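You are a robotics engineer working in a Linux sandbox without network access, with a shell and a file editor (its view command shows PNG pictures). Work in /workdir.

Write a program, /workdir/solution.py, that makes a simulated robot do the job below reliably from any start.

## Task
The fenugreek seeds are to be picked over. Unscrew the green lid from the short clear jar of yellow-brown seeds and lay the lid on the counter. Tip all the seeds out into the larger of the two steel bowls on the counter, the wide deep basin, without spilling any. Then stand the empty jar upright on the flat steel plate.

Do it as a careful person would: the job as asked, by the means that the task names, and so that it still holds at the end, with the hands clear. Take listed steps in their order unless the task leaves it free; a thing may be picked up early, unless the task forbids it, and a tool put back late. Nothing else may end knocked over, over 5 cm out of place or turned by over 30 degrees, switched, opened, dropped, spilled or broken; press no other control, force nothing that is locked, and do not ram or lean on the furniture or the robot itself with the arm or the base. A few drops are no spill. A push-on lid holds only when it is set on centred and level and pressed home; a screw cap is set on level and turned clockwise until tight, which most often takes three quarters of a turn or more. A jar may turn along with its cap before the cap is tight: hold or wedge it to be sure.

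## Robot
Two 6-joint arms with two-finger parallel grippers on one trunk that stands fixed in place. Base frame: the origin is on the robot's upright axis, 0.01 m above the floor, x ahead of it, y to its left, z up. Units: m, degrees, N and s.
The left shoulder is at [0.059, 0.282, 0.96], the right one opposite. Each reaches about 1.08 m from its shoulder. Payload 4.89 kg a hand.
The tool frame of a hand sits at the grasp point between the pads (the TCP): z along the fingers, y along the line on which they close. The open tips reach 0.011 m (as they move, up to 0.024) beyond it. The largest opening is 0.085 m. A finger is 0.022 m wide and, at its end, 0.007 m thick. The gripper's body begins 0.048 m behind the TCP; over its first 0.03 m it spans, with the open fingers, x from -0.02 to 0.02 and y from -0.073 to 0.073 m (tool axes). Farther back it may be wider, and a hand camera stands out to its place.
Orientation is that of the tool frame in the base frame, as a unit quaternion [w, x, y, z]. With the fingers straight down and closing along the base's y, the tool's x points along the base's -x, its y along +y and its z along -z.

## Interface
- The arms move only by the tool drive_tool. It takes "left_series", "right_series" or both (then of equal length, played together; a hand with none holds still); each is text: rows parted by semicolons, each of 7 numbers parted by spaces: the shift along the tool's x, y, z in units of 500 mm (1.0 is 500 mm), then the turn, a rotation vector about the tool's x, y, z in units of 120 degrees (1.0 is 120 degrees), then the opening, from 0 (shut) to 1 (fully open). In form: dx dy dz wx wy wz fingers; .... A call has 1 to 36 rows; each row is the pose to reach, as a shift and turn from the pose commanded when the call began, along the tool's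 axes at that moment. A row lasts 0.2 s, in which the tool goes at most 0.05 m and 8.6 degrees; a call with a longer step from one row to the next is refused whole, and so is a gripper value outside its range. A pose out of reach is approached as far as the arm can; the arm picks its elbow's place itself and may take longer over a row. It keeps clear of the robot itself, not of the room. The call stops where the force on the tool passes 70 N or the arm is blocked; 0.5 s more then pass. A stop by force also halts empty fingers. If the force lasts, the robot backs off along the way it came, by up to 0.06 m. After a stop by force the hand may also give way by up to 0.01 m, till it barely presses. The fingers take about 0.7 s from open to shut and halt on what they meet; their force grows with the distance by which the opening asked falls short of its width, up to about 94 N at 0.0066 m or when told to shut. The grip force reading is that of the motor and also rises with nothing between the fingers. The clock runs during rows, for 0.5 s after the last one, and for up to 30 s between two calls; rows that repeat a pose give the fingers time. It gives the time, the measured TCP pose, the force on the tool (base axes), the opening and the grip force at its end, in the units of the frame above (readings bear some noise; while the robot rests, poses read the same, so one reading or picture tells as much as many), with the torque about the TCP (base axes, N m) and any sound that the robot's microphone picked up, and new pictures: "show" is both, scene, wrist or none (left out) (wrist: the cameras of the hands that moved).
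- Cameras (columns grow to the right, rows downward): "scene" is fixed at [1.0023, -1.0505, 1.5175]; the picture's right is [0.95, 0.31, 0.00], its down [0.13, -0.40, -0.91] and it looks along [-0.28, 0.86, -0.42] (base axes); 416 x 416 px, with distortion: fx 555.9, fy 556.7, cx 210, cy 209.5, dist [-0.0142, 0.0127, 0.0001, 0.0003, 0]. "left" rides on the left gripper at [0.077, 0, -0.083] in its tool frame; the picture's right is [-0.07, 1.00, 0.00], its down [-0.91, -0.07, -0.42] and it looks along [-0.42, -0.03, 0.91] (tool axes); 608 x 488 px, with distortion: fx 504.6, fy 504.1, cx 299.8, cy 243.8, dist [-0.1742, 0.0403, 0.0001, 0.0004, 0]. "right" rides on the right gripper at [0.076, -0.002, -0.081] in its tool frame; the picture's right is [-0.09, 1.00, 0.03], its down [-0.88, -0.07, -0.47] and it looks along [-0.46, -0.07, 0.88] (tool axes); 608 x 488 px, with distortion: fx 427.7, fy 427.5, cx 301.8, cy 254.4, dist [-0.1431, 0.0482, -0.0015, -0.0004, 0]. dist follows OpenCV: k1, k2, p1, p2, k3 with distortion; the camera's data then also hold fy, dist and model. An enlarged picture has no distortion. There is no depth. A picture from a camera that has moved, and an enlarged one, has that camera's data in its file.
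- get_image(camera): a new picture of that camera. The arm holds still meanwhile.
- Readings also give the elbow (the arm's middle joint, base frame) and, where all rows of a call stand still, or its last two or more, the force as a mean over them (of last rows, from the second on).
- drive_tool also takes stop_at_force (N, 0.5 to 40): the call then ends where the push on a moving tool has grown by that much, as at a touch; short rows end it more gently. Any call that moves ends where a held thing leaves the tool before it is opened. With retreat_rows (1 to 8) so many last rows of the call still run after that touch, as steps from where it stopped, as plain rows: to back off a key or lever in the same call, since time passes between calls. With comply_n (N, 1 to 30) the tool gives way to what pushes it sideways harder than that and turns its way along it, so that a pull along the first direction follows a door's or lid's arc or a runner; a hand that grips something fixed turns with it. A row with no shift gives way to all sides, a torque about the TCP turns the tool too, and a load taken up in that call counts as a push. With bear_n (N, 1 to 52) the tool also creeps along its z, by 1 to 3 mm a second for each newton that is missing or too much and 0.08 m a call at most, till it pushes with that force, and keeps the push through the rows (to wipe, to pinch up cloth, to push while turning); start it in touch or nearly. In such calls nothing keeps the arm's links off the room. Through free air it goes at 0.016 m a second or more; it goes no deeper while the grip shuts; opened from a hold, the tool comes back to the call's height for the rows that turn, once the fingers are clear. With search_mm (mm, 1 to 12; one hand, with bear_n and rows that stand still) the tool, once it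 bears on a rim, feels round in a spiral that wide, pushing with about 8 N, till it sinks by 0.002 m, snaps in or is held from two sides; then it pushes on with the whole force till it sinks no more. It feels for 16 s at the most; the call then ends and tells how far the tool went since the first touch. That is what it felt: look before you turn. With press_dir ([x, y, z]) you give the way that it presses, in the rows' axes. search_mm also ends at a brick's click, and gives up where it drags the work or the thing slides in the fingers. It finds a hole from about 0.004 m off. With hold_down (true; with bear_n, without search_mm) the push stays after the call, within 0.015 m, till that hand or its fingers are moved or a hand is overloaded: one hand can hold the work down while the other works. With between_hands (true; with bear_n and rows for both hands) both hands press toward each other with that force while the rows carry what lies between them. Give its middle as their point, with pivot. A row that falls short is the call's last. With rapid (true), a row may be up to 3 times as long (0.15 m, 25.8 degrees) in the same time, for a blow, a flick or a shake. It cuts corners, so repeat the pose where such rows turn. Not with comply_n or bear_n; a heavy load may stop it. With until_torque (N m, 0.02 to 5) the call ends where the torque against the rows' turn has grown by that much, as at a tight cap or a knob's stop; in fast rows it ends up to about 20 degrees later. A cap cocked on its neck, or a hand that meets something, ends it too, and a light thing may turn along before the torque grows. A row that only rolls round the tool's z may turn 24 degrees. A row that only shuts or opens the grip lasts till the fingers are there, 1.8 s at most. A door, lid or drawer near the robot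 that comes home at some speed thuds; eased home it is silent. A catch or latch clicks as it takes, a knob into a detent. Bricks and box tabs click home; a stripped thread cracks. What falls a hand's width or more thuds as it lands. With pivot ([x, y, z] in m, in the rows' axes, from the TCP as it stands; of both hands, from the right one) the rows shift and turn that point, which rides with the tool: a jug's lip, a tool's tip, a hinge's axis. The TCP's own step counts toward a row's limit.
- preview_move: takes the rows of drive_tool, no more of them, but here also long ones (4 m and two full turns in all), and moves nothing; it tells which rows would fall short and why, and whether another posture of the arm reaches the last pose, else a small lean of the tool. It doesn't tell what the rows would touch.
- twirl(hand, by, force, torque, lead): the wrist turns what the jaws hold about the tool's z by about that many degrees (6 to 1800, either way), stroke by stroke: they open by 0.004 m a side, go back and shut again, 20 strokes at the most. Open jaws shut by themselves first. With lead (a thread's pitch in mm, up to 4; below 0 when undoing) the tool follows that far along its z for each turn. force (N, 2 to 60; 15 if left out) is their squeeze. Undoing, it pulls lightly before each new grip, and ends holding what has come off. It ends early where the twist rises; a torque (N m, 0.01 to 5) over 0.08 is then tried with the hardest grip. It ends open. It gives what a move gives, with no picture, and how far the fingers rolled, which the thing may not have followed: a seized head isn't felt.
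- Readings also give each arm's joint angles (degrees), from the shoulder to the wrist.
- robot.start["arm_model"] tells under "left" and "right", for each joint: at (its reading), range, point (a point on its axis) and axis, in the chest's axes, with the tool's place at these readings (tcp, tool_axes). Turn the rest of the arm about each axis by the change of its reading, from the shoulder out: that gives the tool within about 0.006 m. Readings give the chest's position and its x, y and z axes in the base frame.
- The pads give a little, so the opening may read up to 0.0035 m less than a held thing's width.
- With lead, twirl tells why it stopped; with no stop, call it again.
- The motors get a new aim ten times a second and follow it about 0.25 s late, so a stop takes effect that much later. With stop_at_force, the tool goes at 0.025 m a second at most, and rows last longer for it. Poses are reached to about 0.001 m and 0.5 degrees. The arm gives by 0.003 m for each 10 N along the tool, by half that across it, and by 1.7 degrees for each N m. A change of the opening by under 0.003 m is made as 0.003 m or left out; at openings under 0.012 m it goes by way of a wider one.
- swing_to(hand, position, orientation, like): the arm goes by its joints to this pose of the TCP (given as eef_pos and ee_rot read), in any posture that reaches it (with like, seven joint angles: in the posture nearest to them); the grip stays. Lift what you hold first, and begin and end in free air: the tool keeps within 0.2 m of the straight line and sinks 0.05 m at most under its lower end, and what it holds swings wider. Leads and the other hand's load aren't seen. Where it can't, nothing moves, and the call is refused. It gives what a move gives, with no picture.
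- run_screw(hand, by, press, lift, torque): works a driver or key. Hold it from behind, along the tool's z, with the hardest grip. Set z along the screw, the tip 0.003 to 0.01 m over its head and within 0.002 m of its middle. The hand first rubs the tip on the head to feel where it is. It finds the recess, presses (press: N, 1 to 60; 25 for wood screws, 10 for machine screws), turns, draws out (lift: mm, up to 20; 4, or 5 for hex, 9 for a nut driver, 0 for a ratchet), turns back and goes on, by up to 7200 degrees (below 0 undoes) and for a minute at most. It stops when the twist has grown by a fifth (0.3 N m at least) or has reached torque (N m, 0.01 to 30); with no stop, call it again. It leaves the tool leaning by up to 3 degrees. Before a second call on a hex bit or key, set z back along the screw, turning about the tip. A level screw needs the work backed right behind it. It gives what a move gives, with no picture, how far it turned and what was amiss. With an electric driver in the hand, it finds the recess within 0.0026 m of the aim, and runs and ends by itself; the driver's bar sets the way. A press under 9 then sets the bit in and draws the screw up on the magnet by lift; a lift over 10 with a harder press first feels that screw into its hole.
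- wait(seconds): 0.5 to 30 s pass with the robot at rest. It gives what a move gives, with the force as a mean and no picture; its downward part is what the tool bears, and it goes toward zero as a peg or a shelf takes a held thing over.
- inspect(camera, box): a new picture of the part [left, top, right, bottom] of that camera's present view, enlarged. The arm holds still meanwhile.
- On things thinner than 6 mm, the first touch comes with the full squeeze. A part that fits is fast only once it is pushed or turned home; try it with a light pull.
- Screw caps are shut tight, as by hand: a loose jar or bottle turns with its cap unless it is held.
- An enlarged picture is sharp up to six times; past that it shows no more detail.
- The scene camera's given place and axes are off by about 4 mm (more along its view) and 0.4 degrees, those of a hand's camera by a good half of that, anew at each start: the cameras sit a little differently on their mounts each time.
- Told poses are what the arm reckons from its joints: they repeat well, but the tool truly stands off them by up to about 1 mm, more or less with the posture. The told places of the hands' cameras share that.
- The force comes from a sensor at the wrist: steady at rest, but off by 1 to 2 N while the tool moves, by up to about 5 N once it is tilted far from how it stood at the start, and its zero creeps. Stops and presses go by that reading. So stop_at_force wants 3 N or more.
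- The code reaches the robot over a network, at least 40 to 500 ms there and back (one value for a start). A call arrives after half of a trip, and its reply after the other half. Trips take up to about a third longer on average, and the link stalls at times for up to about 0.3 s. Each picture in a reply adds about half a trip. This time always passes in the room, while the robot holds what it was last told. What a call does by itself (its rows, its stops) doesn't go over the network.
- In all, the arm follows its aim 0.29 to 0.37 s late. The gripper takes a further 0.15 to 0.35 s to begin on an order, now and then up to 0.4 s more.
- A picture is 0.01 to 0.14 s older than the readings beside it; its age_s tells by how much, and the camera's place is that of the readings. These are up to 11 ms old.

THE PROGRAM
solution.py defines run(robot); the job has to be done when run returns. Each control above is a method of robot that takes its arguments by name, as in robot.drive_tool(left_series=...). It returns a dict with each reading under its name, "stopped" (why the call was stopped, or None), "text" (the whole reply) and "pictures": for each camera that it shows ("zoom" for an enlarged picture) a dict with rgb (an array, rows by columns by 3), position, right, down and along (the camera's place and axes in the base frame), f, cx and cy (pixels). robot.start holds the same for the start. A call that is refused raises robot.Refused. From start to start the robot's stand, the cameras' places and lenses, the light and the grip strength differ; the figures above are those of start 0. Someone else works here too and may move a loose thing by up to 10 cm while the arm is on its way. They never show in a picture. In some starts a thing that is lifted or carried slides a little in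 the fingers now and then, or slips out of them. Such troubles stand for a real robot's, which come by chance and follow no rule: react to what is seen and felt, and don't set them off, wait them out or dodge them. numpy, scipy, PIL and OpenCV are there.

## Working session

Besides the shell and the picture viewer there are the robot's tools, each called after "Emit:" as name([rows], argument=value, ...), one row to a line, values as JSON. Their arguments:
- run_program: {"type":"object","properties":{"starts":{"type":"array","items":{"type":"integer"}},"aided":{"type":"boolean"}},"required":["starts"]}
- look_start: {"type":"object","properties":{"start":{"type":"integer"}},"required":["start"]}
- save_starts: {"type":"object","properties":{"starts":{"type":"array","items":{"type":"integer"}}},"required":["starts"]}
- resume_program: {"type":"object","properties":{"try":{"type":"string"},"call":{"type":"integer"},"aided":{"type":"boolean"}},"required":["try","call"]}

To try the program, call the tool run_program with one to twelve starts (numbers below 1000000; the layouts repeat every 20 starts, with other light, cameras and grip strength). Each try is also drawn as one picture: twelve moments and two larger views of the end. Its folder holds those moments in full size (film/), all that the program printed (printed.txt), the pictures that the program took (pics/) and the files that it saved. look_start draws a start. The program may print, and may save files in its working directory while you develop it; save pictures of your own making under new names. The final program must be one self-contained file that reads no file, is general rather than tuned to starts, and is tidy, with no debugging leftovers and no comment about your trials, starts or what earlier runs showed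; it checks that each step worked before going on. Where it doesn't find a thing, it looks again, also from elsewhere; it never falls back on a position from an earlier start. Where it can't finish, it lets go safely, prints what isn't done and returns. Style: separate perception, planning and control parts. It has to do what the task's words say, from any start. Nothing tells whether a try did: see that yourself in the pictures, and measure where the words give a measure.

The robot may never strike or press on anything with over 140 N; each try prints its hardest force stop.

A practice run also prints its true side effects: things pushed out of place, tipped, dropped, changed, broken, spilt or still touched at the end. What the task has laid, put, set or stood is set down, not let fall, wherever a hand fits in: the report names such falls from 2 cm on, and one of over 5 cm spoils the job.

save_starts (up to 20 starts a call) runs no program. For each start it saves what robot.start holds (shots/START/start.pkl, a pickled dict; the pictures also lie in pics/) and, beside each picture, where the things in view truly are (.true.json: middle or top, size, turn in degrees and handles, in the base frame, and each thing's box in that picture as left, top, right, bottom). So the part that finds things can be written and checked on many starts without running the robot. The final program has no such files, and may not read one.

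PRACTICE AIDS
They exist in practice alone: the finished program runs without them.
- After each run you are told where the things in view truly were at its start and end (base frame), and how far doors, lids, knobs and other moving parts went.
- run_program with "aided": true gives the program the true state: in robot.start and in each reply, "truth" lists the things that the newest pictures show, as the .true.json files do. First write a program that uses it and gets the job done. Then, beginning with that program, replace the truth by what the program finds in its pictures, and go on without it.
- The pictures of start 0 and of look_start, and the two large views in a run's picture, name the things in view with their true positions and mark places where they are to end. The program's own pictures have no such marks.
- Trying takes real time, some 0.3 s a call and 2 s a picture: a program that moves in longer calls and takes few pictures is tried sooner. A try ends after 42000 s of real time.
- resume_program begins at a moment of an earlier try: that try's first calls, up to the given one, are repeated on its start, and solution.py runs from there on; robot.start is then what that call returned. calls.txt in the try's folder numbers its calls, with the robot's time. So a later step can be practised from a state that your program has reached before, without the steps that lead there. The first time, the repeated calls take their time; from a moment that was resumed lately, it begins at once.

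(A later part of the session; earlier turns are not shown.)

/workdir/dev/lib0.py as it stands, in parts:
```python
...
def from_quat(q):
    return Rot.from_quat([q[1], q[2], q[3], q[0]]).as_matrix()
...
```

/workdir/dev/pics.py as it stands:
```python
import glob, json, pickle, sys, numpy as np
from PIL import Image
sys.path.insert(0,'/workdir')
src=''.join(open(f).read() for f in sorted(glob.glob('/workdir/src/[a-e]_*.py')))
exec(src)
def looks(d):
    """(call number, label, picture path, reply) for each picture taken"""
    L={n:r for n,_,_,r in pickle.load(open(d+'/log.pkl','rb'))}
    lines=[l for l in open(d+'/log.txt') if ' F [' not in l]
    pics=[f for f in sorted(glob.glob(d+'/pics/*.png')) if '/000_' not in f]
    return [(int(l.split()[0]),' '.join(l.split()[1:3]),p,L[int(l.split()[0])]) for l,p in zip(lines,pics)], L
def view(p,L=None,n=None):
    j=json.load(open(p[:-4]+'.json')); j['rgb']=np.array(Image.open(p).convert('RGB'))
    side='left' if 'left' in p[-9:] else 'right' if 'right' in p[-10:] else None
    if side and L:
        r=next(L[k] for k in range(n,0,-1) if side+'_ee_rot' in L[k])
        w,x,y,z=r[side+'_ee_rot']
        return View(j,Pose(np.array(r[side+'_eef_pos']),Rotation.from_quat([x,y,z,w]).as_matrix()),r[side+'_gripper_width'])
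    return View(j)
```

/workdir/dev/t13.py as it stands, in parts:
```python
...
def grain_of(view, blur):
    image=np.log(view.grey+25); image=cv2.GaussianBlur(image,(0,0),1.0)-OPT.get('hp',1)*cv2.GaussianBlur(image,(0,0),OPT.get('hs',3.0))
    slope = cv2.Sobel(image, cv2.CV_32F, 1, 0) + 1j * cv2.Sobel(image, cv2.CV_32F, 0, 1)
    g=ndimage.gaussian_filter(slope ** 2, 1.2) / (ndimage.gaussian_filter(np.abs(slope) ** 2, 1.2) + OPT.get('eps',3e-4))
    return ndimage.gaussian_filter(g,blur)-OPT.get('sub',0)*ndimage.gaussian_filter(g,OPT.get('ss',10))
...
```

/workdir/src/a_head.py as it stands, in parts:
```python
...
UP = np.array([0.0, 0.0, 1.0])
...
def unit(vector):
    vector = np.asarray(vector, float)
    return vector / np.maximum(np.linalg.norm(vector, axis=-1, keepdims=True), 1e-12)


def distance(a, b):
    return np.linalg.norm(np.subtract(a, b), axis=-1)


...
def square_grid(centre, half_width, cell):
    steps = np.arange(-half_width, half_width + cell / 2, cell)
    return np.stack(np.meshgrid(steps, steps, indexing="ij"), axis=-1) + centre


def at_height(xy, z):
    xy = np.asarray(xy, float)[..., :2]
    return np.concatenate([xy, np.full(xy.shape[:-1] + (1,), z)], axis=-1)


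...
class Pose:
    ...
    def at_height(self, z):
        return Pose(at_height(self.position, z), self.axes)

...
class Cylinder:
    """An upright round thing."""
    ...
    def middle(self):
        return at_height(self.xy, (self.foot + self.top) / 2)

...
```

```bash
cd /workdir && cat src/e_*.py; cat dev/t13.py; cat dev/drops.py dev/flag.py dev/falls.py dev/build.sh
```

```text
# ======================================================================================
# The job
# ======================================================================================

ATTEMPTS = 7
THREAD_PITCH = 0.004


class Job:
    """The steps of the job. Each one looks, acts and checks, and raises Trouble if it fails."""

    def __init__(self, robot):
        self.link = Link(robot)
        self.left, self.right = Hand(self.link, "left"), Hand(self.link, "right")
        self.lookouts = plan_lookouts((self.left.height + self.right.height) / 2)
        self.things = None
        self.jar_home = None
        self.carrying_jar = self.jar_astray = False

    def survey(self):
        """Find the things with all three cameras, from other lookouts if need be."""
        for left_pose, right_pose in self.lookouts:
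            self.left.swing(left_pose, FROM_ABOVE)
            self.right.swing(right_pose, WRIST_HIGH)
            found = find_things([self.left.look(), self.right.look()], View(self.link.picture("scene")), self.things)
            if found:
                self.things = found
                return
        raise Trouble("the lid, the basin and the plate were not all found")

    def sight(self, follow, *arguments):
        """What follow makes of the left hand's view, else of the right hand's."""
        return follow(self.left.look(), *arguments) or follow(self.right.look(), *arguments)

    def let_go(self):
        """Set down what is held, open both hands and take them clear."""
        things = self.things
        if things is None:
            return
        if self.left.taken_at:
            with suppress(Trouble):
                self.left.put_back(carry_height(things) if self.carrying_jar else hover_height(things))
        if self.carrying_jar:
            things.jar = things.jar.standing_at(self.left.pose.position, things.counter)
            self.carrying_jar, self.jar_astray = False, True
        for hand, clearance in ((self.left, 0.2), (self.right, 0.16)):
            with suppress(Trouble):
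                hand.release()
                hand.withdraw(things.counter + clearance)

    # ---- The lid ----

    def remove_lid(self):
        if self.things.closed:
            self.measure_heights()
            self.centre_over_lid()
            if not has_room(self.left.arm, self.right.arm, self.things):
                self.shift_jar()
                self.centre_over_lid()
            self.grip_lid()
            self.hold_jar()
            self.unscrew()
            self.lay_lid()
        elif plan_lid_grip(self.left.arm, self.things):
            self.sight_lid()
            self.grip_lid()
            self.left.move(self.left.pose.at_height(hover_height(self.things)), step=0.015)
            self.lay_lid()
        else:
            print("The lid has fallen onto the counter and lies where no hand can take it up again.")

    def sight_lid(self, azimuth=TOP_AZIMUTH):
        """Hover over the lid and note where it is seen from there."""
        things = self.things
        self.left.move(from_above(things.lid.xy, hover_height(things), azimuth))
        seen = follow_lid(self.left.look(), things.lid)
        require(seen and distance(seen.xy, things.lid.xy) < 0.03, "the lid is not where it was")
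        things.move_lid(seen.xy)
        return seen.middle

    def measure_heights(self):
        """Feel the counter and the lid's top with the shut fingertips."""
        things = self.things
        self.sight_lid()
        self.left.set_opening(0.0)
        top = self.feel_height(things.lid.xy, things.lid.top)
        things.counter = self.feel_height(plan_lid_place(things), top - CLOSED_HEIGHT * things.lid.radius)
        things.note_lid(lid_shape(*things.lid.xy, top, things.lid.radius))
        self.left.release()

    def feel_height(self, xy, expected):
        above = from_above(xy, hover_height(self.things))
        self.left.move(above)
        self.left.touch_down(expected + SHUT_REACH, leeway=0.012)
        height = self.left.height - SHUT_REACH
        self.left.move(above)
        return height

    def centre_over_lid(self):
        """Look from opposite sides, which cancels and reveals the error in the camera's mounting."""
        first, opposite, last = (self.sight_lid(TOP_AZIMUTH + offset) for offset in (0, 174, 0))
        require(distance(first, last) < 0.003, "the lid has moved")
        self.things.move_lid((last + opposite)[:2] / 2)
        self.left.camera_error += (last - self.things.lid.middle) @ self.left.pose.axes

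    def grip_lid(self):
        above, grip = require(plan_lid_grip(self.left.arm, self.things), "the lid cannot be reached")
        self.left.move(above)
        self.left.creep(grip)
        seen = follow_lid(self.left.look(), self.things.lid)
        require(seen and distance(seen.xy, grip.position[:2]) < 0.006, "the lid is not between the fingers")
        self.left.grip(self.things.lid)

    def shift_jar(self):
        """Carry the closed jar by its lid, just over the counter, to where there is room to hold it."""
        things = self.things
        place = plan_roomy_place(self.left.arm, self.right.arm, things)
        self.grip_lid()
        grip = self.left.pose
        lifted = grip.shifted(0.015 * UP)
        self.left.move(lifted, step=0.005)
        self.left.creep(lifted.shifted(at_height(place - things.lid.xy, 0.0)))
        self.left.touch_down(grip.position[2], leeway=0.015)
        self.left.release()
        self.left.move(self.left.pose.at_height(hover_height(things)), step=0.015)
        things.move_lid(place)

    def hold_jar(self):
        high, *approach = require(plan_hold(self.right.arm, self.things), "the jar cannot be held")
        self.right.move(high)
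        self.right.creep(*approach)
        self.right.grip(self.things.jar)
        self.jar_home = self.things.jar

    def unscrew(self):
        """Turn the lid stroke by stroke, till it follows a gentle pull."""
        lid, left = self.things.lid, self.left
        first, last = plan_stroke(left.arm, left.pose, self.right.pose)

        def pose_at(azimuth, turned):
            return from_above(lid.xy, lid_grip_height(lid.foot) + THREAD_PITCH * min(turned / 360, 1), azimuth)

        for turned in np.arange(0, 3 * 360, last - first):
            left.release(left.width + 0.012)
            left.move(pose_at(first, turned))
            left.grip(lid)
            end = pose_at(last, turned + last - first)
            left.move(end)
            if turned > 120:
                if not left.feel(left.height + 0.025):
                    return
                left.move(end, step=0.003)
        raise Trouble("the lid does not come off")

    def lay_lid(self):
        things = self.things
        place = plan_lid_place(things)
        self.left.move(Pose(at_height(place, self.left.height), self.left.pose.axes), step=0.02)
        self.left.touch_down(lid_grip_height(things.counter), leeway=0.015)
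        self.left.release()
        things.note_lid(things.lid.standing_at(place, things.counter))
        self.let_go()
        seen = self.sight(follow_lid, things.lid)
        require(seen and distance(seen.xy, place) < 0.03, "the lid does not lie where it was put")
        things.move_lid(seen.xy)

    # ---- The jar ----

    def sight_jar(self, leeway):
        """The jar as it is seen now, which has to be within leeway of its known place."""
        things = self.things
        seen = self.sight(follow_jar, things.jar, things.besides(things.jar, things.plate))
        self.jar_astray = seen is None
        require(seen, "the jar is not seen standing upright")
        if distance(seen.xy, things.jar.xy) > leeway:
            things.jar = seen
            raise Trouble("the jar is not where it was")
        return seen

    def seek_jar(self):
        """The jar's middle and axis, from a look round each of the places where it may have got to."""
        things = self.things
        for place in (things.jar, things.basin, things.plate, self.jar_home):
            views = [self.right.look()]
            for pose in plan_overlooks(self.left.arm, things, place.xy):
                self.left.swing(pose, WRIST_LOW)
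                views.append(self.left.look())
            found = find_fallen_jar(views, replace(things.jar, xy=place.xy))
            if found:
                return found
        raise Trouble("the jar is not found")

    def rescue_jar(self):
        """Find a jar that has gone astray and, unless it stands free, stand it where it was opened."""
        things, left, home = self.things, self.left, self.jar_home
        self.jar_astray = False
        middle, axis = self.seek_jar()
        things.jar = replace(things.jar, xy=middle[:2])
        if axis[2] > 0.99 and plan_jar_grip(left.arm, things):
            return
        posture, (high, near, grip), pitch = plan_pick_up(left.arm, things, middle, axis)
        down, turned, upright = plan_righting(left.arm, high, posture, pitch, home.xy)
        left.swing(high, posture)
        left.move(near)
        left.creep(grip)
        left.grip(things.jar)
        self.carrying_jar = True
        left.move(near, high, down, step=0.012, swivel=4)
        left.swing(turned, WRIST_LOW)
        left.taken_at = upright.at_height(home.middle[2] + (grip.position - middle) @ axis)
        left.move(upright, step=0.02)
        left.touch_down(left.taken_at.position[2], leeway=0.02)
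        left.release()
        self.let_go()

    def take_jar(self):
        """Grip the open jar from the side and lift it; gives the hand's view of it before the lift."""
        things, left = self.things, self.left
        self.right.move(*require(plan_watch(self.right.arm, things), "the basin cannot be watched"))
        if self.jar_astray or not plan_jar_grip(left.arm, things):
            self.rescue_jar()
        high, near, grip = require(plan_jar_grip(left.arm, things), "the jar cannot be reached")
        left.swing(high, WRIST_LOW)
        self.sight_jar(leeway=0.02)
        left.move(near)
        self.sight_jar(leeway=0.009)
        left.creep(grip)
        left.grip(things.jar)
        self.carrying_jar = True
        view = left.look()
        left.move(grip.at_height(carry_height(things)), step=0.012)
        return view

    def carry_to(self, name, plan, stations):
        """Follow the plan's first stations, anew if the named vessel has moved; gives the other poses."""
        things = self.things
        for _ in range(ATTEMPTS):
            vessel = getattr(things, name)
            poses = require(plan(), f"the {name} cannot be reached")
            for pose in poses[:stations]:
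                self.left.move(pose, step=0.02)
                seen = require(self.sight(follow_vessel, vessel), f"the {name} is not seen")
                if distance(seen.xy, vessel.xy) > 0.018:
                    break
            else:
                return poses[stations:]
            setattr(things, name, seen)
            self.left.move(poses[0], step=0.02)
        raise Trouble(f"the {name} does not stay in one place")

    def pour_seeds(self):
        things, left = self.things, self.left
        gripped = self.take_jar()
        outline = gripped.tool.to_tool(things.jar.edges())
        poses = self.carry_to("basin", lambda: plan_pour(left.arm, things, gripped.tool), stations=1)
        require(slide_in_hand(gripped, left.look()) < 0.015, "the jar has slid too far in the fingers")
        if not any(self.tip_over(poses, outline) for _ in range(4)):
            print("Not done: some seeds cling to the jar and do not come out.")
        require(seed_area(self.right.look(), things.basin.edges()) > 3e-4, "no seeds are seen in the basin")

    def tip_over(self, poses, outline):
        """Turn the jar, which has this outline in the hand, over and back; tells whether it was seen empty."""
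        left, way_back = self.left, []
        try:
            for pose, stage in zip(poses, POUR_STAGES[1:]):
                way_back.insert(0, left.pose)
                left.move(pose, swivel=stage.swivel)
            left.move(*(Pose(poses[-1].position, poses[-1].axes @ turn(UP, angle)) for angle in (35, -20, 0)))
            return not seed_area(left.look(), left.pose.to_base(outline))
        finally:
            left.move(*way_back)

    def stand_jar(self):
        things, left = self.things, self.left
        if not self.carrying_jar:
            self.take_jar()
        above, down = self.carry_to("plate", lambda: plan_set_down(left.arm, things), stations=2)
        left.creep(above)
        left.touch_down(down.position[2], leeway=0.03)
        left.release()
        self.let_go()
        jar = self.sight_jar(leeway=0.04)
        plate = self.sight(follow_vessel, things.plate) or things.plate
        require(distance(jar.xy, plate.xy) + jar.radius < plate.radius, "the jar is not on the plate")


def run(robot):
    job = Job(robot)
    steps = [(job.remove_lid, "getting the lid off the jar and onto the counter"),
             (job.pour_seeds, "tipping the seeds into the basin"),
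             (job.stand_jar, "standing the jar on the plate")]
    for _ in range(ATTEMPTS):
        try:
            job.survey()
            while steps:
                step, description = steps[0]
                step()
                print(f"Done: {description}.")
                del steps[0]
            return
        except (Trouble, ValueError, cv2.error) as trouble:
            print(f"Trouble: {trouble}.")
            job.let_go()
    for _, description in steps:
        print(f"Not done: {description}.")
exec(open('dev/falls.py').read())
import time
from multiprocessing import Pool
np.set_printoptions(suppress=True,precision=2,linewidth=250)
OPT=eval('dict(%s)'%(sys.argv[1] if len(sys.argv)>1 else ''))
def grain_of(view, blur):
    image=np.log(view.grey+25); image=cv2.GaussianBlur(image,(0,0),1.0)-OPT.get('hp',1)*cv2.GaussianBlur(image,(0,0),OPT.get('hs',3.0))
    slope = cv2.Sobel(image, cv2.CV_32F, 1, 0) + 1j * cv2.Sobel(image, cv2.CV_32F, 0, 1)
    g=ndimage.gaussian_filter(slope ** 2, 1.2) / (ndimage.gaussian_filter(np.abs(slope) ** 2, 1.2) + OPT.get('eps',3e-4))
    return ndimage.gaussian_filter(g,blur)-OPT.get('sub',0)*ndimage.gaussian_filter(g,OPT.get('ss',10))
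def glass_scores(view, grain, jar, middles, axes):
    rings = np.concatenate([at_height(radius * ring(n), z) for (radius, z),n in zip(JAR_RINGS,OPT.get('nr',(14,14,14)))])
    zs=np.linspace(-0.45,0.48,OPT.get('ns',14)); prof=lambda z:np.interp(z,[0.19,0.32],[0.99,0.86])
    sides=np.array([(x*prof(z),0,z) for x in (1,-1) for z in zs]); s2=np.array([(x*prof(z),0,z) for x in (1,-1) for z in zs+0.01])
    outline = np.r_[rings, sides] * [jar.radius, jar.radius, jar.height]
    along = np.r_[unit(np.cross(UP, rings)), unit((s2-sides)*[jar.radius, jar.radius, jar.height])]
    across = unit(np.cross(axes, middles - view.origin))
    frames = np.stack(np.broadcast_arrays(across, np.cross(axes, across), axes), axis=1)
    pixels, inside = view.project(middles[:, None] + outline @ frames)
    tangents = unit(view.project(middles[:, None] + (outline + 0.001 * along) @ frames)[0] - pixels) @ [1, 1j]
    columns, rows = np.moveaxis(np.rint(pixels * inside[..., None]).astype(int), -1, 0)
    return -((grain[rows, columns] * tangents.conj() ** 2).real * inside).mean(axis=1)
def search(views,jar,middles,axes,stages):
    random=np.random.default_rng(0); G={}
    for blur,keep,spread in stages:
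        if blur not in G: G[blur]=[grain_of(v,blur) for v in views]
        scores=np.mean([glass_scores(v,g,jar,middles,axes) for v,g in zip(views,G[blur])],0)
        best=np.argsort(-scores)[:keep]; top=middles[best[0]],axes[best[0]],scores[best[0]]
        pick=np.resize(best,3000); noise=spread*random.normal(size=(2,3000,3))*(np.arange(3000)>=keep)[:,None]
        middles,axes=middles[pick]+noise[0],unit(axes[pick]+noise[1]/jar.radius*1.5)
    return top
def one(f):
    vs,jar,c,u,t=load(f); t0=time.time()
    if distance(c[:2],jar.xy)>0.12: return ''
    places=square_grid(jar.xy+0.003,0.11,0.006).reshape(-1,2)
    A=np.r_[[UP],at_height(ring(24),0.0)]
    axes=np.repeat(A,len(places),0); middles=np.c_[np.tile(places,(len(A),1)),jar.foot+0.003+np.where(axes[:,2]>0.5,jar.height/2,jar.radius)]
    st=[(3,600,0.003),(2,200,0.002),(1.5,50,0.0015),(1.5,15,0.001),(1.5,1,0)]
    m,a,s=search(vs,jar,middles,axes,st); t0=time.time()-t0
    far=distance(middles,c)>0.03
    fs=search(vs,jar,middles[far],axes[far],st)
    flip=search(vs,jar,m[None],-a[None],[(1.5,1,0.002)]+st[2:])
    return '%s tilt %3d -> %3.0f err %2.0f mm %3.0f deg score %.2f flipped %.2f elsewhere %.2f (%.0f mm, tilt %.0f) %.0fs\n'%(f[14:-4],t,np.degrees(np.arccos(a[2])),1000*distance(m,c),np.degrees(np.arccos(a@u)),s,flip[2],fs[2],1000*distance(fs[0],c),np.degrees(np.arccos(fs[1][2])),t0)
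cv2.setNumThreads(1)
if __name__=='__main__':
    fs=sorted(glob.glob('runs/*/fall*.pkl')); keep=[]; last=None
    for f in fs:
        d=pickle.load(open(f,'rb')); 
        if distance(d['c'][:2],d['jar']['xy'])<0.12 and (last is None or distance(last,d['c'])>0.008) and (d['tilt']>5 or OPT.get('all')): keep.append(f); last=d['c']
    print(OPT); print(''.join(Pool(4).map(one,keep)))

_find=find_fallen_jar; _S={'n':0}
def truth_pose(views,jar):
    t=_S['spy'].T['fenugreek jar']; c=np.array(t['centre']); tl=np.radians(t['tilt'])
    axes=np.c_[np.sin(tl)*ring(180),np.full(180,np.cos(tl))]; gs=[grain_of(v,2.0) for v in views]
    sc=sum(glass_scores(v,g,jar,np.tile(c,(180,1)),axes) for v,g in zip(views,gs))/len(views)
    return c,axes[sc.argmax()],t['tilt'],sc.max()
def find_fallen_jar(views,jar):
    c,u,tilt,sc=truth_pose(views,jar); _S['n']+=1
    pickle.dump(dict(views=[{**v.__dict__,'tool':v.tool.__dict__,'rgb':v.rgb.astype(np.float16)} for v in views],jar=jar.__dict__,c=c,u=u,tilt=tilt),open('fall%d.pkl'%_S['n'],'wb'))
    if REAL:
        f=_find(views,jar); print('  tilt',tilt,'d %.0f'%(1000*distance(c[:2],jar.xy)),f and 'err %s %.0f'%((1000*(f[0]-c)).round(),np.degrees(np.arccos(min(1,f[1]@u))))); return f
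    print('  tilt',tilt,'d %.0f sc %.2f'%(1000*distance(c[:2],jar.xy),sc)); return c,u
def _run(spy):
    _S['spy']=spy; job=Job(spy); job.survey(); job.remove_lid(); rg=np.random.default_rng(int(job.things.jar.xy[0]*1e6)); left=job.left
    def take():
        for _ in range(3):
            try: return job.take_jar()
            except Trouble as e: print('  T:',str(e)[:60]); job.let_go(); job.survey()
        raise Trouble('gave up')
    try:
      for k in range(5):
        g=take(); th=job.things
        if k==2:
            poses=plan_pour(left.arm,th,g.tool); left.move(poses[0],step=0.02); job.tip_over(poses[1:],g.tool.to_tool(th.jar.edges()))
        if k<3: xy=th.basin.xy+rg.uniform(0,0.045)*heading(rg.uniform(0,360))[:2]; roll=[0,rg.uniform(40,95),rg.uniform(0,110)][k]
        else: xy=th.basin.xy+rg.uniform(0.2,1.0)*(th.plate.xy+[-0.08,0.06]-th.basin.xy); roll=0
        if k==0: xy=th.basin.xy+rg.uniform(0.45,0.66)*th.basin.radius*heading(rg.uniform(80,120))[:2]
        p=Pose(at_height(xy,carry_height(th)),aim(left.arm.carry_azimuth(xy),35)); left.move(p,step=0.02)
        if roll: left.move(Pose(p.position,aim(left.arm.carry_azimuth(xy),20,roll)))
        left.release(); left.move(p); job.let_go()
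      take(); job.stand_jar(); print('all done')
    except Trouble as e: print(k,e)
REAL=False
exec(open('dev/pics.py').read())
def load(f):
    d=pickle.load(open(f,'rb')); vs=[]
    for x in d['views']:
        v=View.__new__(View); v.__dict__.update(x); v.tool=Pose(**x['tool']); v.rgb=v.rgb.astype(np.float32); vs.append(v)
    return vs,Cylinder(**d['jar']),d['c'],d['u'],d['tilt']
def crop(v,jar,c,u=None,S=300,c2=None):
    px=v.project(c)[0]; h=0.075/v.pixel_size(c); k=S/(2*h)
    M=np.array([[k,0,S/2-k*px[0]],[0,k,S/2-k*px[1]]]); im=cv2.warpAffine(np.clip(v.rgb,0,255).astype(np.uint8),M,(S,S),flags=cv2.INTER_CUBIC)
    if u is not None:
        a=unit(np.cross(u,[1,0.1,0.1])); F=np.array([a,np.cross(u,a),u])
        for (r,z),col in zip(JAR_RINGS,[(255,0,0),(0,255,0),(0,0,255),(0,255,255)]):
            for q in v.project((c if c2 is None else c2)+at_height(r*jar.radius*ring(16),z*jar.height)@F)[0]: cv2.circle(im,tuple((M@[*q,1]).round().astype(int)),1,col,-1)
    return im
#!/bin/bash
# usage: build.sh [extra dev files...]
cd /workdir && cat src/[a-e]_*.py "$@" > solution.py && python -c "import solution" && wc -l solution.py; rm -rf __pycache__
```

```bash
cd /workdir && cat dev/pics.py dev/spy.py && time python dev/t13.py "hp=0,sub=1,all=1"
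```

```text
import glob, json, pickle, sys, numpy as np
from PIL import Image
sys.path.insert(0,'/workdir')
src=''.join(open(f).read() for f in sorted(glob.glob('/workdir/src/[a-e]_*.py')))
exec(src)
def looks(d):
    """(call number, label, picture path, reply) for each picture taken"""
    L={n:r for n,_,_,r in pickle.load(open(d+'/log.pkl','rb'))}
    lines=[l for l in open(d+'/log.txt') if ' F [' not in l]
    pics=[f for f in sorted(glob.glob(d+'/pics/*.png')) if '/000_' not in f]
    return [(int(l.split()[0]),' '.join(l.split()[1:3]),p,L[int(l.split()[0])]) for l,p in zip(lines,pics)], L
def view(p,L=None,n=None):
    j=json.load(open(p[:-4]+'.json')); j['rgb']=np.array(Image.open(p).convert('RGB'))
    side='left' if 'left' in p[-9:] else 'right' if 'right' in p[-10:] else None
    if side and L:
        r=next(L[k] for k in range(n,0,-1) if side+'_ee_rot' in L[k])
        w,x,y,z=r[side+'_ee_rot']
        return View(j,Pose(np.array(r[side+'_eef_pos']),Rotation.from_quat([x,y,z,w]).as_matrix()),r[side+'_gripper_width'])
    return View(j)


# ---------------- development wrapper ----------------
import pickle, contextlib, traceback, inspect as _insp, time as _time
def _truth(r):
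    t=r.get('truth') or []
    return {x['name']: x for x in (t['things'] if isinstance(t, dict) else t)}
class Spy:
    hook=None
    def __init__(s, robot):
        s.robot=robot; s.start=robot.start; s.Refused=robot.Refused; s.T=_truth(robot.start); s.n=0; s.log=[]; s.f=open('log.txt','w'); s.job=None
    def __getattr__(s,name):
        def f(**kw):
            st=[x for x in _insp.stack(0)]
            names=[x.function for x in st if x.function not in('f','call','drive','<genexpr>','picture','run','_run')][:4]
            for x in st:
                if isinstance(x.frame.f_locals.get('self'),Job): s.job=x.frame.f_locals['self']
            names=[n for n in names if hasattr(Job,n) or hasattr(Hand,n)]
            if Spy.hook: 
                r=Spy.hook(s,name,kw,names)
            else: r=None
            r=r or getattr(s.robot,name)(**kw); s.n+=1
            new=_truth(r)
            for k,t in new.items():
                if k in s.T and 'jar' not in k and 'centre' in t and np.linalg.norm(np.subtract(t['centre'],s.T[k]['centre']))>0.003: print('!!MOVED',s.n,k,s.T[k]['centre'],t['centre'])
                s.T[k]=t
            s.log.append((s.n,name,kw,{k:v for k,v in r.items() if k!='pictures'}))
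            h=kw.get('hand') or ('left' if 'left_series' in kw else 'right' if 'right_series' in kw else None)
            if h:
                print(s.n,'<'.join(names[:3]),r['time_s'],h[0],r[h+'_eef_pos'],'F',r[h+'_force'],'w',r[h+'_gripper_width'],np.round(r[h+'_joint angles']).astype(int)[[0,1,3,4,5,6]],(r['stopped'] or '')[:17] if 'as was asked' in (r['stopped'] or '') else r['stopped'] or '',file=s.f,flush=True)
            else: print(s.n,'<'.join(names[:3]),kw.get('camera'),s.errors(),file=s.f,flush=True)
            return {k:v for k,v in r.items() if k!='truth'}
        return f
    def errors(s):
        th=s.job and s.job.things; out=''
        for a,k in (('lid','jar lid'),('jar','fenugreek jar')):
            if th and k in s.T:
                c=getattr(th,a); t=s.T[k]; out+=' %s %s'%(a,np.round(1000*(np.r_[c.xy,c.foot,c.top]-np.r_[t['centre'][:2],t['foot_top_z']]),1))
        return out
_run=run
def run(robot):
    np.set_printoptions(suppress=True)
    spy=Spy(robot)
    try:
        if 'prepare' in globals(): prepare(spy)
        _run(spy)
    except Exception: print('!!'+traceback.format_exc()[-700:])
    pickle.dump(spy.log,open('log.pkl','wb'))
{'hp': 0, 'sub': 1, 'all': 1}
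5000/fall1 tilt  90 ->  89 err  3 mm   1 deg score 0.24 flipped 0.20 elsewhere 0.15 (24 mm, tilt 92) 11s
5101/fall1 tilt   0 ->   1 err  2 mm   1 deg score 0.31 flipped 0.29 elsewhere 0.12 (63 mm, tilt 21) 11s
5101/fall2 tilt   0 ->   2 err  4 mm   2 deg score 0.25 flipped 0.23 elsewhere 0.12 (72 mm, tilt 16) 11s
5101/fall4 tilt  90 ->   0 err 872 mm  90 deg score 0.00 flipped 0.00 elsewhere 0.00 (872 mm, tilt 0) 3s
5202/fall1 tilt   0 ->   4 err  2 mm   4 deg score 0.24 flipped 0.20 elsewhere 0.12 (115 mm, tilt 99) 11s
5202/fall2 tilt   0 ->   5 err  4 mm   5 deg score 0.26 flipped 0.22 elsewhere 0.12 (67 mm, tilt 118) 11s
5202/fall4 tilt  90 ->  91 err  1 mm   1 deg score 0.23 flipped 0.14 elsewhere 0.17 (39 mm, tilt 104) 9s
5305/fall1 tilt   0 ->   1 err  0 mm   1 deg score 0.30 flipped 0.22 elsewhere 0.11 (35 mm, tilt 111) 12s
5305/fall2 tilt   0 ->   4 err  7 mm   4 deg score 0.22 flipped 0.23 elsewhere 0.12 (26 mm, tilt 79) 9s
5305/fall3 tilt  99 -> 100 err  3 mm  97 deg score 0.18 flipped 0.16 elsewhere 0.11 (42 mm, tilt 85) 9s
5408/fall1 tilt   0 ->   4 err  2 mm   4 deg score 0.23 flipped 0.19 elsewhere 0.11 (105 mm, tilt 78) 11s
5408/fall2 tilt  90 ->  85 err  2 mm   5 deg score 0.20 flipped 0.15 elsewhere 0.11 (192 mm, tilt 122) 11s
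5510/fall1 tilt   0 ->   4 err  2 mm   4 deg score 0.25 flipped 0.19 elsewhere 0.13 (111 mm, tilt 86) 9s
5510/fall2 tilt  90 ->  89 err  2 mm   1 deg score 0.26 flipped 0.18 elsewhere 0.14 (117 mm, tilt 102) 9s
5510/fall4 tilt   0 ->   2 err  7 mm   2 deg score 0.25 flipped 0.22 elsewhere 0.20 (27 mm, tilt 82) 4s

real	1m15.922s
user	2m5.963s
sys	0m19.285s
```

```bash
cd /workdir && for f in runs/019*/printed.txt; do echo $f; cut -c1-110 $f | head -40; done; cat dev/t10.py dev/t11.py dev/t12.py
```

```text
runs/019_start5000/printed.txt
  tilt 90 d 91 sc 0.32
  T: the fallen jar cannot be reached
  tilt 90 d 0 sc 0.29
  T: the fallen jar cannot be reached
  tilt 90 d 0 sc 0.28
  T: the fallen jar cannot be reached
1 gave up
runs/019_start5101/printed.txt
  tilt 0 d 49 sc 0.61
  tilt 0 d 31 sc 0.62
  tilt 90 d 926 sc 0.03
  T: the fallen jar cannot be reached
  tilt 90 d 0 sc 0.00
  T: the fallen jar cannot be reached
  tilt 90 d 0 sc 0.00
  T: the fallen jar cannot be reached
3 gave up
runs/019_start5202/printed.txt
  tilt 0 d 22 sc 0.57
  tilt 0 d 59 sc 0.55
  tilt 90 d 144 sc 0.12
!!MOVED 184 steel basin [0.671, -0.075, 0.953] [0.68, -0.077, 0.953]
  T: stopped in row 12 (left hand): the force on the tool changed
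  tilt 90 d 0 sc 0.20
  T: the fallen jar cannot be turned upright
  tilt 90 d 0 sc 0.21
  T: the fallen jar cannot be turned upright
3 gave up
runs/019_start5305/printed.txt
  tilt 0 d 78 sc 0.60
  tilt 0 d 52 sc 0.55
  tilt 99 d 47 sc 0.20
  T: the fallen jar cannot be turned upright
  tilt 99 d 0 sc 0.22
  T: stopped in row 5 (left hand): the force on the tool changed 
  tilt 98 d 2 sc 0.22
  T: stopped in row 13 (left hand): the force on the tool changed
3 gave up
runs/019_start5408/printed.txt
!!MOVED 75 steel basin [0.74, -0.087, 0.851] [0.736, -0.081, 0.851]
  tilt 0 d 16 sc 0.58
!!MOVED 116 steel basin [0.736, -0.081, 0.851] [0.748, -0.081, 0.851]
  tilt 90 d 55 sc 0.30
!!MOVED 134 steel basin [0.747, -0.081, 0.851] [0.747, -0.078, 0.851]
  T: stopped in row 3 (left hand): the force on the tool changed 
  tilt 90 d 5 sc 0.26
  T: stopped in row 10 (left hand): the force on the tool changed
  tilt 90 d 3 sc 0.28
  T: stopped in row 10 (left hand): the force on the tool changed
2 gave up
runs/019_start5510/printed.txt
  tilt 0 d 22 sc 0.51
  tilt 90 d 42 sc 0.32
  tilt 0 d 266 sc 0.07
  T: the fallen jar cannot be reached
  tilt 0 d 0 sc 0.41
  T: the fallen jar cannot be reached
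  tilt 0 d 0 sc 0.41
  T: the fallen jar cannot be reached
3 gave up
exec(open('dev/pics.py').read())
np.set_printoptions(suppress=True,precision=1,linewidth=250)
from multiprocessing import Pool
def one(d):
    b,L=looks(d); out=d[-4:]
    V={n:view(p,L,n) for n,l,p,r in b}
    th=find_things([V[3],V[4]],V[5],None)
    if th is None: return out+' NONE'
    lines=[l for l in open(d+'/log.txt') if 'feel<touch_down<feel_height' in l]
    zs=[L[int(l.split()[0])]['left_eef_pos'][2]-0.024 for l in lines]; top,counter=max(zs),min(zs)
    lid=lid_shape(*th.lid.xy,top,th.lid.radius)
    f,o,l=[follow_lid(V[n],lid).middle for n,l,p,r in b if 'centre_over' in l][:3]
    n3=[n for n,l_,p,r in b if 'centre_over' in l_][2]
    lid=replace(lid,xy=(l+o)[:2]/2); err=(l-lid.middle)@V[n3].tool.axes
    for n,lab,p,r in b:
        if lab.endswith('left'): V[n].origin-=V[n].tool.axes@err
    n=[n for n,l,p,r in b if 'grip_lid' in l][0]
    out+=' xy %s rep %.1f err %s close %s'%(1000*lid.xy,1000*distance(f,l),1000*err,1000*(follow_lid(V[n],lid).middle-lid.middle))
    n=[n for n,l,p,r in b if 'lay_lid' in l][0]; k=[int(l.split()[0]) for l in open(d+'/log.txt') if 'release<lay_lid' in l][0]
    laid=lid.standing_at(L[k]['left_eef_pos'],counter); s=follow_lid(V[n],laid); out+=' laid %s'%(s and 1000*(s.middle-laid.middle))
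    out+='\n    basin %s plate %s'%(1000*np.r_[th.basin.xy,th.basin.radius,th.basin.top-counter],1000*np.r_[th.plate.xy,th.plate.radius,th.plate.top-counter])
    nshake=[n for n,l,p,r in b if 'shake' in l][0]
    for n,lab,p,r in b:
        if 'carry_to' in lab or 'stand_jar' in lab:
            v=th.basin if n<nshake else th.plate
            cs=[c for c in find_circles(V[n],v.top,v.radius-0.016,v.radius+0.016) if distance(c[0],v.xy)<0.15]
            c=max(cs,key=lambda c:c[2]) if cs else None
            out+=' %s%s:'%('B' if n<nshake else 'P',lab.split()[1][0])+('%.0f/%.0f/%.0f'%(1000*distance(c[0],v.xy),1000*(c[1]-v.radius),100*c[2]) if c else '-')
    return out
cv2.setNumThreads(1)
for o in Pool(4).map(one,sorted(sum((glob.glob(a) for a in sys.argv[1:]),[]))): print(o)
exec(open('dev/pics.py').read())
np.set_printoptions(suppress=True,precision=0,linewidth=250)
from multiprocessing import Pool
def one(d):
    b,L=looks(d); P={n:p for n,l,p,r in b}; out=[]
    th=None; seen=set()
    for n in [n for n,l,p,r in b if 'survey left' in l]:
        v=[view(P[k],L,k) for k in (n,n+1,n+2)]; key=tuple(v[0].origin.round(1))
        if key in seen: continue
        seen.add(key)
        t=find_things(v[:2],v[2],th); th=t or th
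        out.append('%2d %s %d '%(int(d.split('start')[1])%20,d[14:],n)+(' '.join(str((1000*np.r_[c.xy,c.radius,c.height]).round().astype(int).tolist()) for c in (t.basin,t.plate,*t.others)) if t else 'NONE'))
    return '\n'.join(out)
cv2.setNumThreads(1)
for o in sorted(Pool(4).map(one,sorted(sum((glob.glob(a) for a in sys.argv[1:]),[])))): print(o)
exec(open('dev/pics.py').read())
np.set_printoptions(suppress=True,precision=1,linewidth=250)
acc=[]
for d in sorted(glob.glob('runs/01[245]_*'))+['runs/013_start2']:
    b,L=looks(d)
    sh=[(n,p) for n,l,p,r in b if 'shake' in l]
    if not sh: continue
    n,p=[(n,p) for n,l,p,r in b if 'look<take_jar' in l][-1]; g=view(p,L,n)
    r=g.opening/2+0.0012; jar=Cylinder(g.tool.position[:2]+0.004*unit(g.tool.axes[:2,2]),r,g.tool.position[2]-0.001-1.087*r,g.tool.position[2]-0.001+1.087*r)
    ol=g.tool.to_tool(jar.edges())
    out=[]
    for n,p in sh:
        v=view(p,L,n)
        out.append([int(cv2.morphologyEx(((seediness(v)>t)&v.covered_by(v.tool.to_base(ol))).astype(np.uint8),cv2.MORPH_OPEN,np.ones((3,3))).sum()) for t in (0,22,30)])
    if np.any(out): print(d,out,v.pixel_size(v.tool.position))
    k=[int(l.split()[0]) for l in open(d+'/log.txt') if 'release<stand_jar' in l][-1]
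    n,p=[(n,p) for n,l,p,r in b if 'sight_jar' in l][-1]; v=view(p,L,n)
    pos=np.array(L[k]['left_eef_pos']); j=follow_glass(v,jar.standing_at(pos,pos[2]-1.087*r),[],0.02)
    image = cv2.GaussianBlur(np.log(v.grey + 25), (0, 0), 1.0)
    slope = cv2.Sobel(image, cv2.CV_32F, 1, 0) + 1j * cv2.Sobel(image, cv2.CV_32F, 0, 1)
    grain = ndimage.gaussian_filter(slope ** 2, 1.0) / (ndimage.gaussian_filter(np.abs(slope) ** 2, 1.0) + 3e-4)
    M=np.zeros((30,13))
    for a,h in enumerate(np.arange(1.08,-0.1,-0.04)):
        for c,q in enumerate(np.arange(0.75,1.12,0.03)):
            pts=at_height(j.xy+q*r*ring(96),j.foot+h*j.height); px,_=v.project(pts); t=unit(np.roll(px,1,0)-np.roll(px,-1,0))@[1,1j]
            px=np.clip(np.rint(px).astype(int),0,v.size-1); M[a,c]=-(grain[px[:,1],px[:,0]]*t.conj()**2).real.mean()
    acc.append(M)
print(np.arange(0.75,1.12,0.03).round(2).tolist())
for h,row in zip(np.arange(1.08,-0.1,-0.04),np.mean(acc,0)): print('%.2f'%h,' '.join('%3d'%x for x in 100*row))
for s in range(20):
    st=pickle.load(open('shots/%d/start.pkl'%s,'rb')); arm=Arm(st,'left')
    t=json.load(open(glob.glob('shots/%d/pics/*scene.true.json'%s)[0])); t={x['name']:x for x in (t['things'] if isinstance(t,dict) else t)}['steel basin']
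    xy=np.array(t['centre'][:2]); print(s,[arm.solve(from_above(xy+k*unit(arm.points[0,:2]-xy),t['foot_top_z'][1]+0.08,100),FROM_ABOVE) is not None for k in (0,0.02,0.04)].index(True),end='; ')
```

```bash
cd /workdir && cat > dev/t14.py <<'EOF'
exec(open('dev/falls.py').read())
from multiprocessing import Pool
old_grain, old_scores = grain_of, glass_scores
_a=sys.argv; sys.argv=['x','hp=0,sub=1']; __n=__name__; __name__='x'; exec(open('dev/t13.py').read()); __name__=__n; sys.argv=_a
np.set_printoptions(suppress=True,precision=2,linewidth=250)
def one(d):
    try:
        b,L=looks(d)
        n,p=[(n,p) for n,l,p,r in b if 'look<take_jar' in l][-1]; g=view(p,L,n)
        r=g.opening/2+0.0012; jar=Cylinder(g.tool.position[:2]+0.004*unit(g.tool.axes[:2,2]),r,g.tool.position[2]-0.001-1.087*r,g.tool.position[2]-0.001+1.087*r)
        k=[int(l.split()[0]) for l in open(d+'/log.txt') if 'release<stand_jar' in l][-1]
        w,x,y,z=L[k]['left_ee_rot']; R=Rotation.from_quat([x,y,z,w]).as_matrix()
        end=replace(jar,xy=np.array(L[k]['left_eef_pos'][:2])+0.004*unit(R[:2,2]))
    except Exception as e: return d+' -'
    out=d[14:].ljust(7)
    S=[(n,p) for n,l,p,r in b if 'sight_jar' in l and l.endswith('left')]
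    for (n,p),j in zip([S[-3],S[-2],S[-1]],[jar,jar,end]):
        v=view(p,L,n); places=square_grid(j.xy,0.11,0.002).reshape(-1,2); dd=distance(places,j.xy)
        for gr,sc in ((old_grain(v,2.0),old_scores),(grain_of(v,2.0),glass_scores)):
            s=sc(v,gr,j,at_height(places,j.middle[2]),UP); i=np.argmax(s*(dd<0.015))
            out+=' %2.0f:%2.0f/%2.0f'%(1000*dd[i],100*s[i],100*s[dd>0.02].max())
        out+='  |'
    return out
cv2.setNumThreads(1)
print('\n'.join(Pool(2).map(one,sorted(glob.glob('runs/01[245]_*')))))
EOF
time python dev/t14.py
```

```text
2000     6:57/23  4:31/18  |  2:57/22  2:28/15  |  3:75/48  3:40/21  |
2101     0:56/24  0:33/18  |  0:52/24  2:21/16  |  2:78/50  2:43/19  |
2202     7:54/26  7:27/18  |  3:59/23  3:24/14  |  8:74/56  8:29/18  |
2304     3:52/25  4:30/16  |  2:56/26  2:25/15  |  6:70/53  3:34/23  |
2405     6:51/35  8:27/19  |  4:49/32  3:20/16  |  2:77/46  3:36/19  |
2506     2:52/26  2:28/18  |  0:51/24  3:24/13  |  4:68/52  4:35/24  |
2607     0:60/21  4:33/15  |  0:60/24  0:32/14  |  4:81/50  4:39/17  |
2708     6:46/24  2:29/20  |  3:56/22  3:31/13  |  3:75/48  3:42/20  |
2809     0:52/24  6:27/19  |  2:52/27  3:23/14  |  3:75/40  4:33/16  |
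2910     0:51/27  2:29/18  |  0:54/26  0:26/16  |  4:70/52  4:37/21  |
3003     4:51/23  3:29/19  |  3:60/24  3:30/14  |  4:78/42  4:42/19  |
3111     2:58/29  4:30/17  |  0:59/27  0:27/14  |  2:69/50  2:35/20  |
3212     6:56/31 10:27/19  |  4:56/25  6:19/15  |  7:84/60  8:36/20  |
3313     3:53/26  3:30/17  |  2:59/24  2:30/14  |  3:81/53  2:43/23  |
3414     8:46/25  2:29/18  |  0:57/23  0:30/14  |  4:71/48  2:36/21  |
3515     2:50/23  2:26/16  |  2:59/28  3:27/15  |  3:76/48  3:38/19  |
3616     6:48/25  6:26/18  |  3:52/25  3:23/14  |  4:73/52  4:41/21  |
3717     2:58/26  0:32/16  |  0:49/21  0:24/13  |  2:75/42  2:38/18  |
3818     4:55/27  6:26/19  |  3:44/21 10:17/13  |  4:72/49  4:27/22  |
3919     4:58/31  3:29/19  |  2:53/26  2:18/15  |  2:78/52  2:35/22  |
107006   3:55/29  3:26/17  |  3:59/23  3:21/13  |  0:70/49  0:27/20  |
118007   2:58/23  2:31/16  |  0:59/24  0:32/13  |  3:79/53  3:40/20  |
runs/015_start129008 -
130009   4:49/25  6:24/18  |  3:51/26  4:22/15  |  2:73/50  3:31/23  |
3717     4:47/23  3:26/19  |  3:60/21  3:28/15  |  0:78/43  0:40/18  |
3818     4:54/25  6:27/17  |  3:45/21  9:16/15  |  4:71/55  3:29/24  |
41000    4:51/22  4:28/18  |  4:53/22  4:25/15  |  7:77/52  7:40/19  |
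52001    2:56/27  2:32/17  |  3:59/29  0:27/16  |  4:77/52  6:43/20  |
63002    7:52/31  9:25/18  |  4:53/26  3:18/14  |  0:79/50  0:38/23  |
74003    4:54/26  6:28/16  |  4:41/20  2:20/13  |  4:79/49  4:43/20  |
85004    0:57/23  3:30/16  |  0:56/25  2:29/13  |  4:69/49  4:37/21  |
96005    4:55/32  4:28/16  |  4:54/22  4:23/15  |  4:79/51  4:34/19  |
real	0m25.812s
user	0m45.786s
sys	0m3.294s
```

```bash
cd /workdir && cat > dev/t15.py <<'EOF'
exec(open('dev/t14.py').read().split('def one(d)')[0])
def mk(b0,b1,k,ss):
    def f(view):
        image = cv2.GaussianBlur(np.log(view.grey + 25), (0, 0), 1.0)
        slope = cv2.Sobel(image, cv2.CV_32F, 1, 0) + 1j * cv2.Sobel(image, cv2.CV_32F, 0, 1)
        g=ndimage.gaussian_filter(slope ** 2, b0) / (ndimage.gaussian_filter(np.abs(slope) ** 2, b0) + 3e-4)
        return (ndimage.gaussian_filter(g,b1) if b1 else g)-k*ndimage.gaussian_filter(g,ss)
    return f
V=[(o,a) for o in (0,1) for a in [(2,0,0,10),(2,0,1,10),(2,0,1,20),(2,0,0.7,15),(1.2,1.5,1,10),(1.2,1.5,1,20),(1.2,2,1,20)]]
def one(d):
    try:
        b,L=looks(d)
        n,p=[(n,p) for n,l,p,r in b if 'look<take_jar' in l][-1]; g=view(p,L,n)
        r=g.opening/2+0.0012; jar=Cylinder(g.tool.position[:2]+0.004*unit(g.tool.axes[:2,2]),r,g.tool.position[2]-0.001-1.087*r,g.tool.position[2]-0.001+1.087*r)
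        k=[int(l.split()[0]) for l in open(d+'/log.txt') if 'release<stand_jar' in l][-1]
        w,x,y,z=L[k]['left_ee_rot']; R=Rotation.from_quat([x,y,z,w]).as_matrix()
        end=replace(jar,xy=np.array(L[k]['left_eef_pos'][:2])+0.004*unit(R[:2,2]))
    except Exception as e: return None
    out=[]
    S=[(n,p) for n,l,p,r in b if 'sight_jar' in l and l.endswith('left')]
    for (n,p),j in zip([S[-3],S[-2],S[-1]],[jar,jar,end]):
        v=view(p,L,n); places=square_grid(j.xy,0.11,0.002).reshape(-1,2); dd=distance(places,j.xy); o_=[]
        for o,a in V:
            s=(old_scores,glass_scores)[o](v,mk(*a)(v),j,at_height(places,j.middle[2]),UP); i=np.argmax(s*(dd<0.015))
            o_.append((1000*dd[i],100*s[i],100*s[dd>0.02].max()))
        out.append(o_)
    return out
cv2.setNumThreads(1)
R=np.array([x for x in Pool(2).map(one,sorted(glob.glob('runs/01[245]_*'))) if x])
for i,v in enumerate(V):
    print(str(v).ljust(26),' | '.join('err %.1f/%2.0f true min %2.0f else max %2.0f'%(R[:,k,i,0].mean(),R[:,k,i,0].max(),R[:,k,i,1].min(),R[:,k,i,2].max()) for k in range(3)))
EOF
time python dev/t15.py
```

```text
(0, (2, 0, 0, 10))         err 3.6/ 8 true min 46 else max 35 | err 2.1/ 4 true min 41 else max 32 | err 3.5/ 8 true min 68 else max 60
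(0, (2, 0, 1, 10))         err 3.1/ 7 true min 26 else max 19 | err 2.2/ 6 true min 15 else max 22 | err 3.9/ 7 true min 26 else max 21
(0, (2, 0, 1, 20))         err 3.3/ 7 true min 40 else max 29 | err 2.1/ 4 true min 25 else max 23 | err 3.8/ 8 true min 46 else max 37
(0, (2, 0, 0.7, 15))       err 3.3/ 7 true min 39 else max 27 | err 2.1/ 4 true min 28 else max 21 | err 3.7/ 8 true min 48 else max 39
(0, (1.2, 1.5, 1, 10))     err 3.0/ 7 true min 25 else max 19 | err 2.3/ 6 true min 14 else max 20 | err 3.6/ 8 true min 30 else max 22
(0, (1.2, 1.5, 1, 20))     err 3.1/ 7 true min 38 else max 27 | err 2.2/ 6 true min 22 else max 21 | err 3.6/ 8 true min 47 else max 37
(0, (1.2, 2, 1, 20))       err 3.0/ 7 true min 36 else max 26 | err 2.2/ 6 true min 21 else max 18 | err 3.6/ 8 true min 46 else max 36
(1, (2, 0, 0, 10))         err 4.2/10 true min 45 else max 37 | err 3.1/13 true min 45 else max 32 | err 3.7/ 8 true min 69 else max 60
(1, (2, 0, 1, 10))         err 4.3/10 true min 27 else max 24 | err 3.4/13 true min 18 else max 19 | err 3.9/ 9 true min 26 else max 26
(1, (2, 0, 1, 20))         err 4.3/10 true min 41 else max 33 | err 3.0/13 true min 29 else max 24 | err 3.8/ 8 true min 47 else max 45
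(1, (2, 0, 0.7, 15))       err 4.3/10 true min 38 else max 31 | err 3.0/13 true min 31 else max 23 | err 3.8/ 8 true min 48 else max 43
(1, (1.2, 1.5, 1, 10))     err 4.2/10 true min 27 else max 22 | err 2.8/13 true min 18 else max 19 | err 3.6/ 8 true min 28 else max 25
(1, (1.2, 1.5, 1, 20))     err 4.2/10 true min 39 else max 30 | err 2.8/13 true min 27 else max 24 | err 3.6/ 8 true min 48 else max 44
(1, (1.2, 2, 1, 20))       err 4.1/10 true min 37 else max 29 | err 2.6/10 true min 26 else max 21 | err 3.6/ 8 true min 47 else max 42
real	3m8.519s
user	5m36.117s
sys	0m23.939s
```

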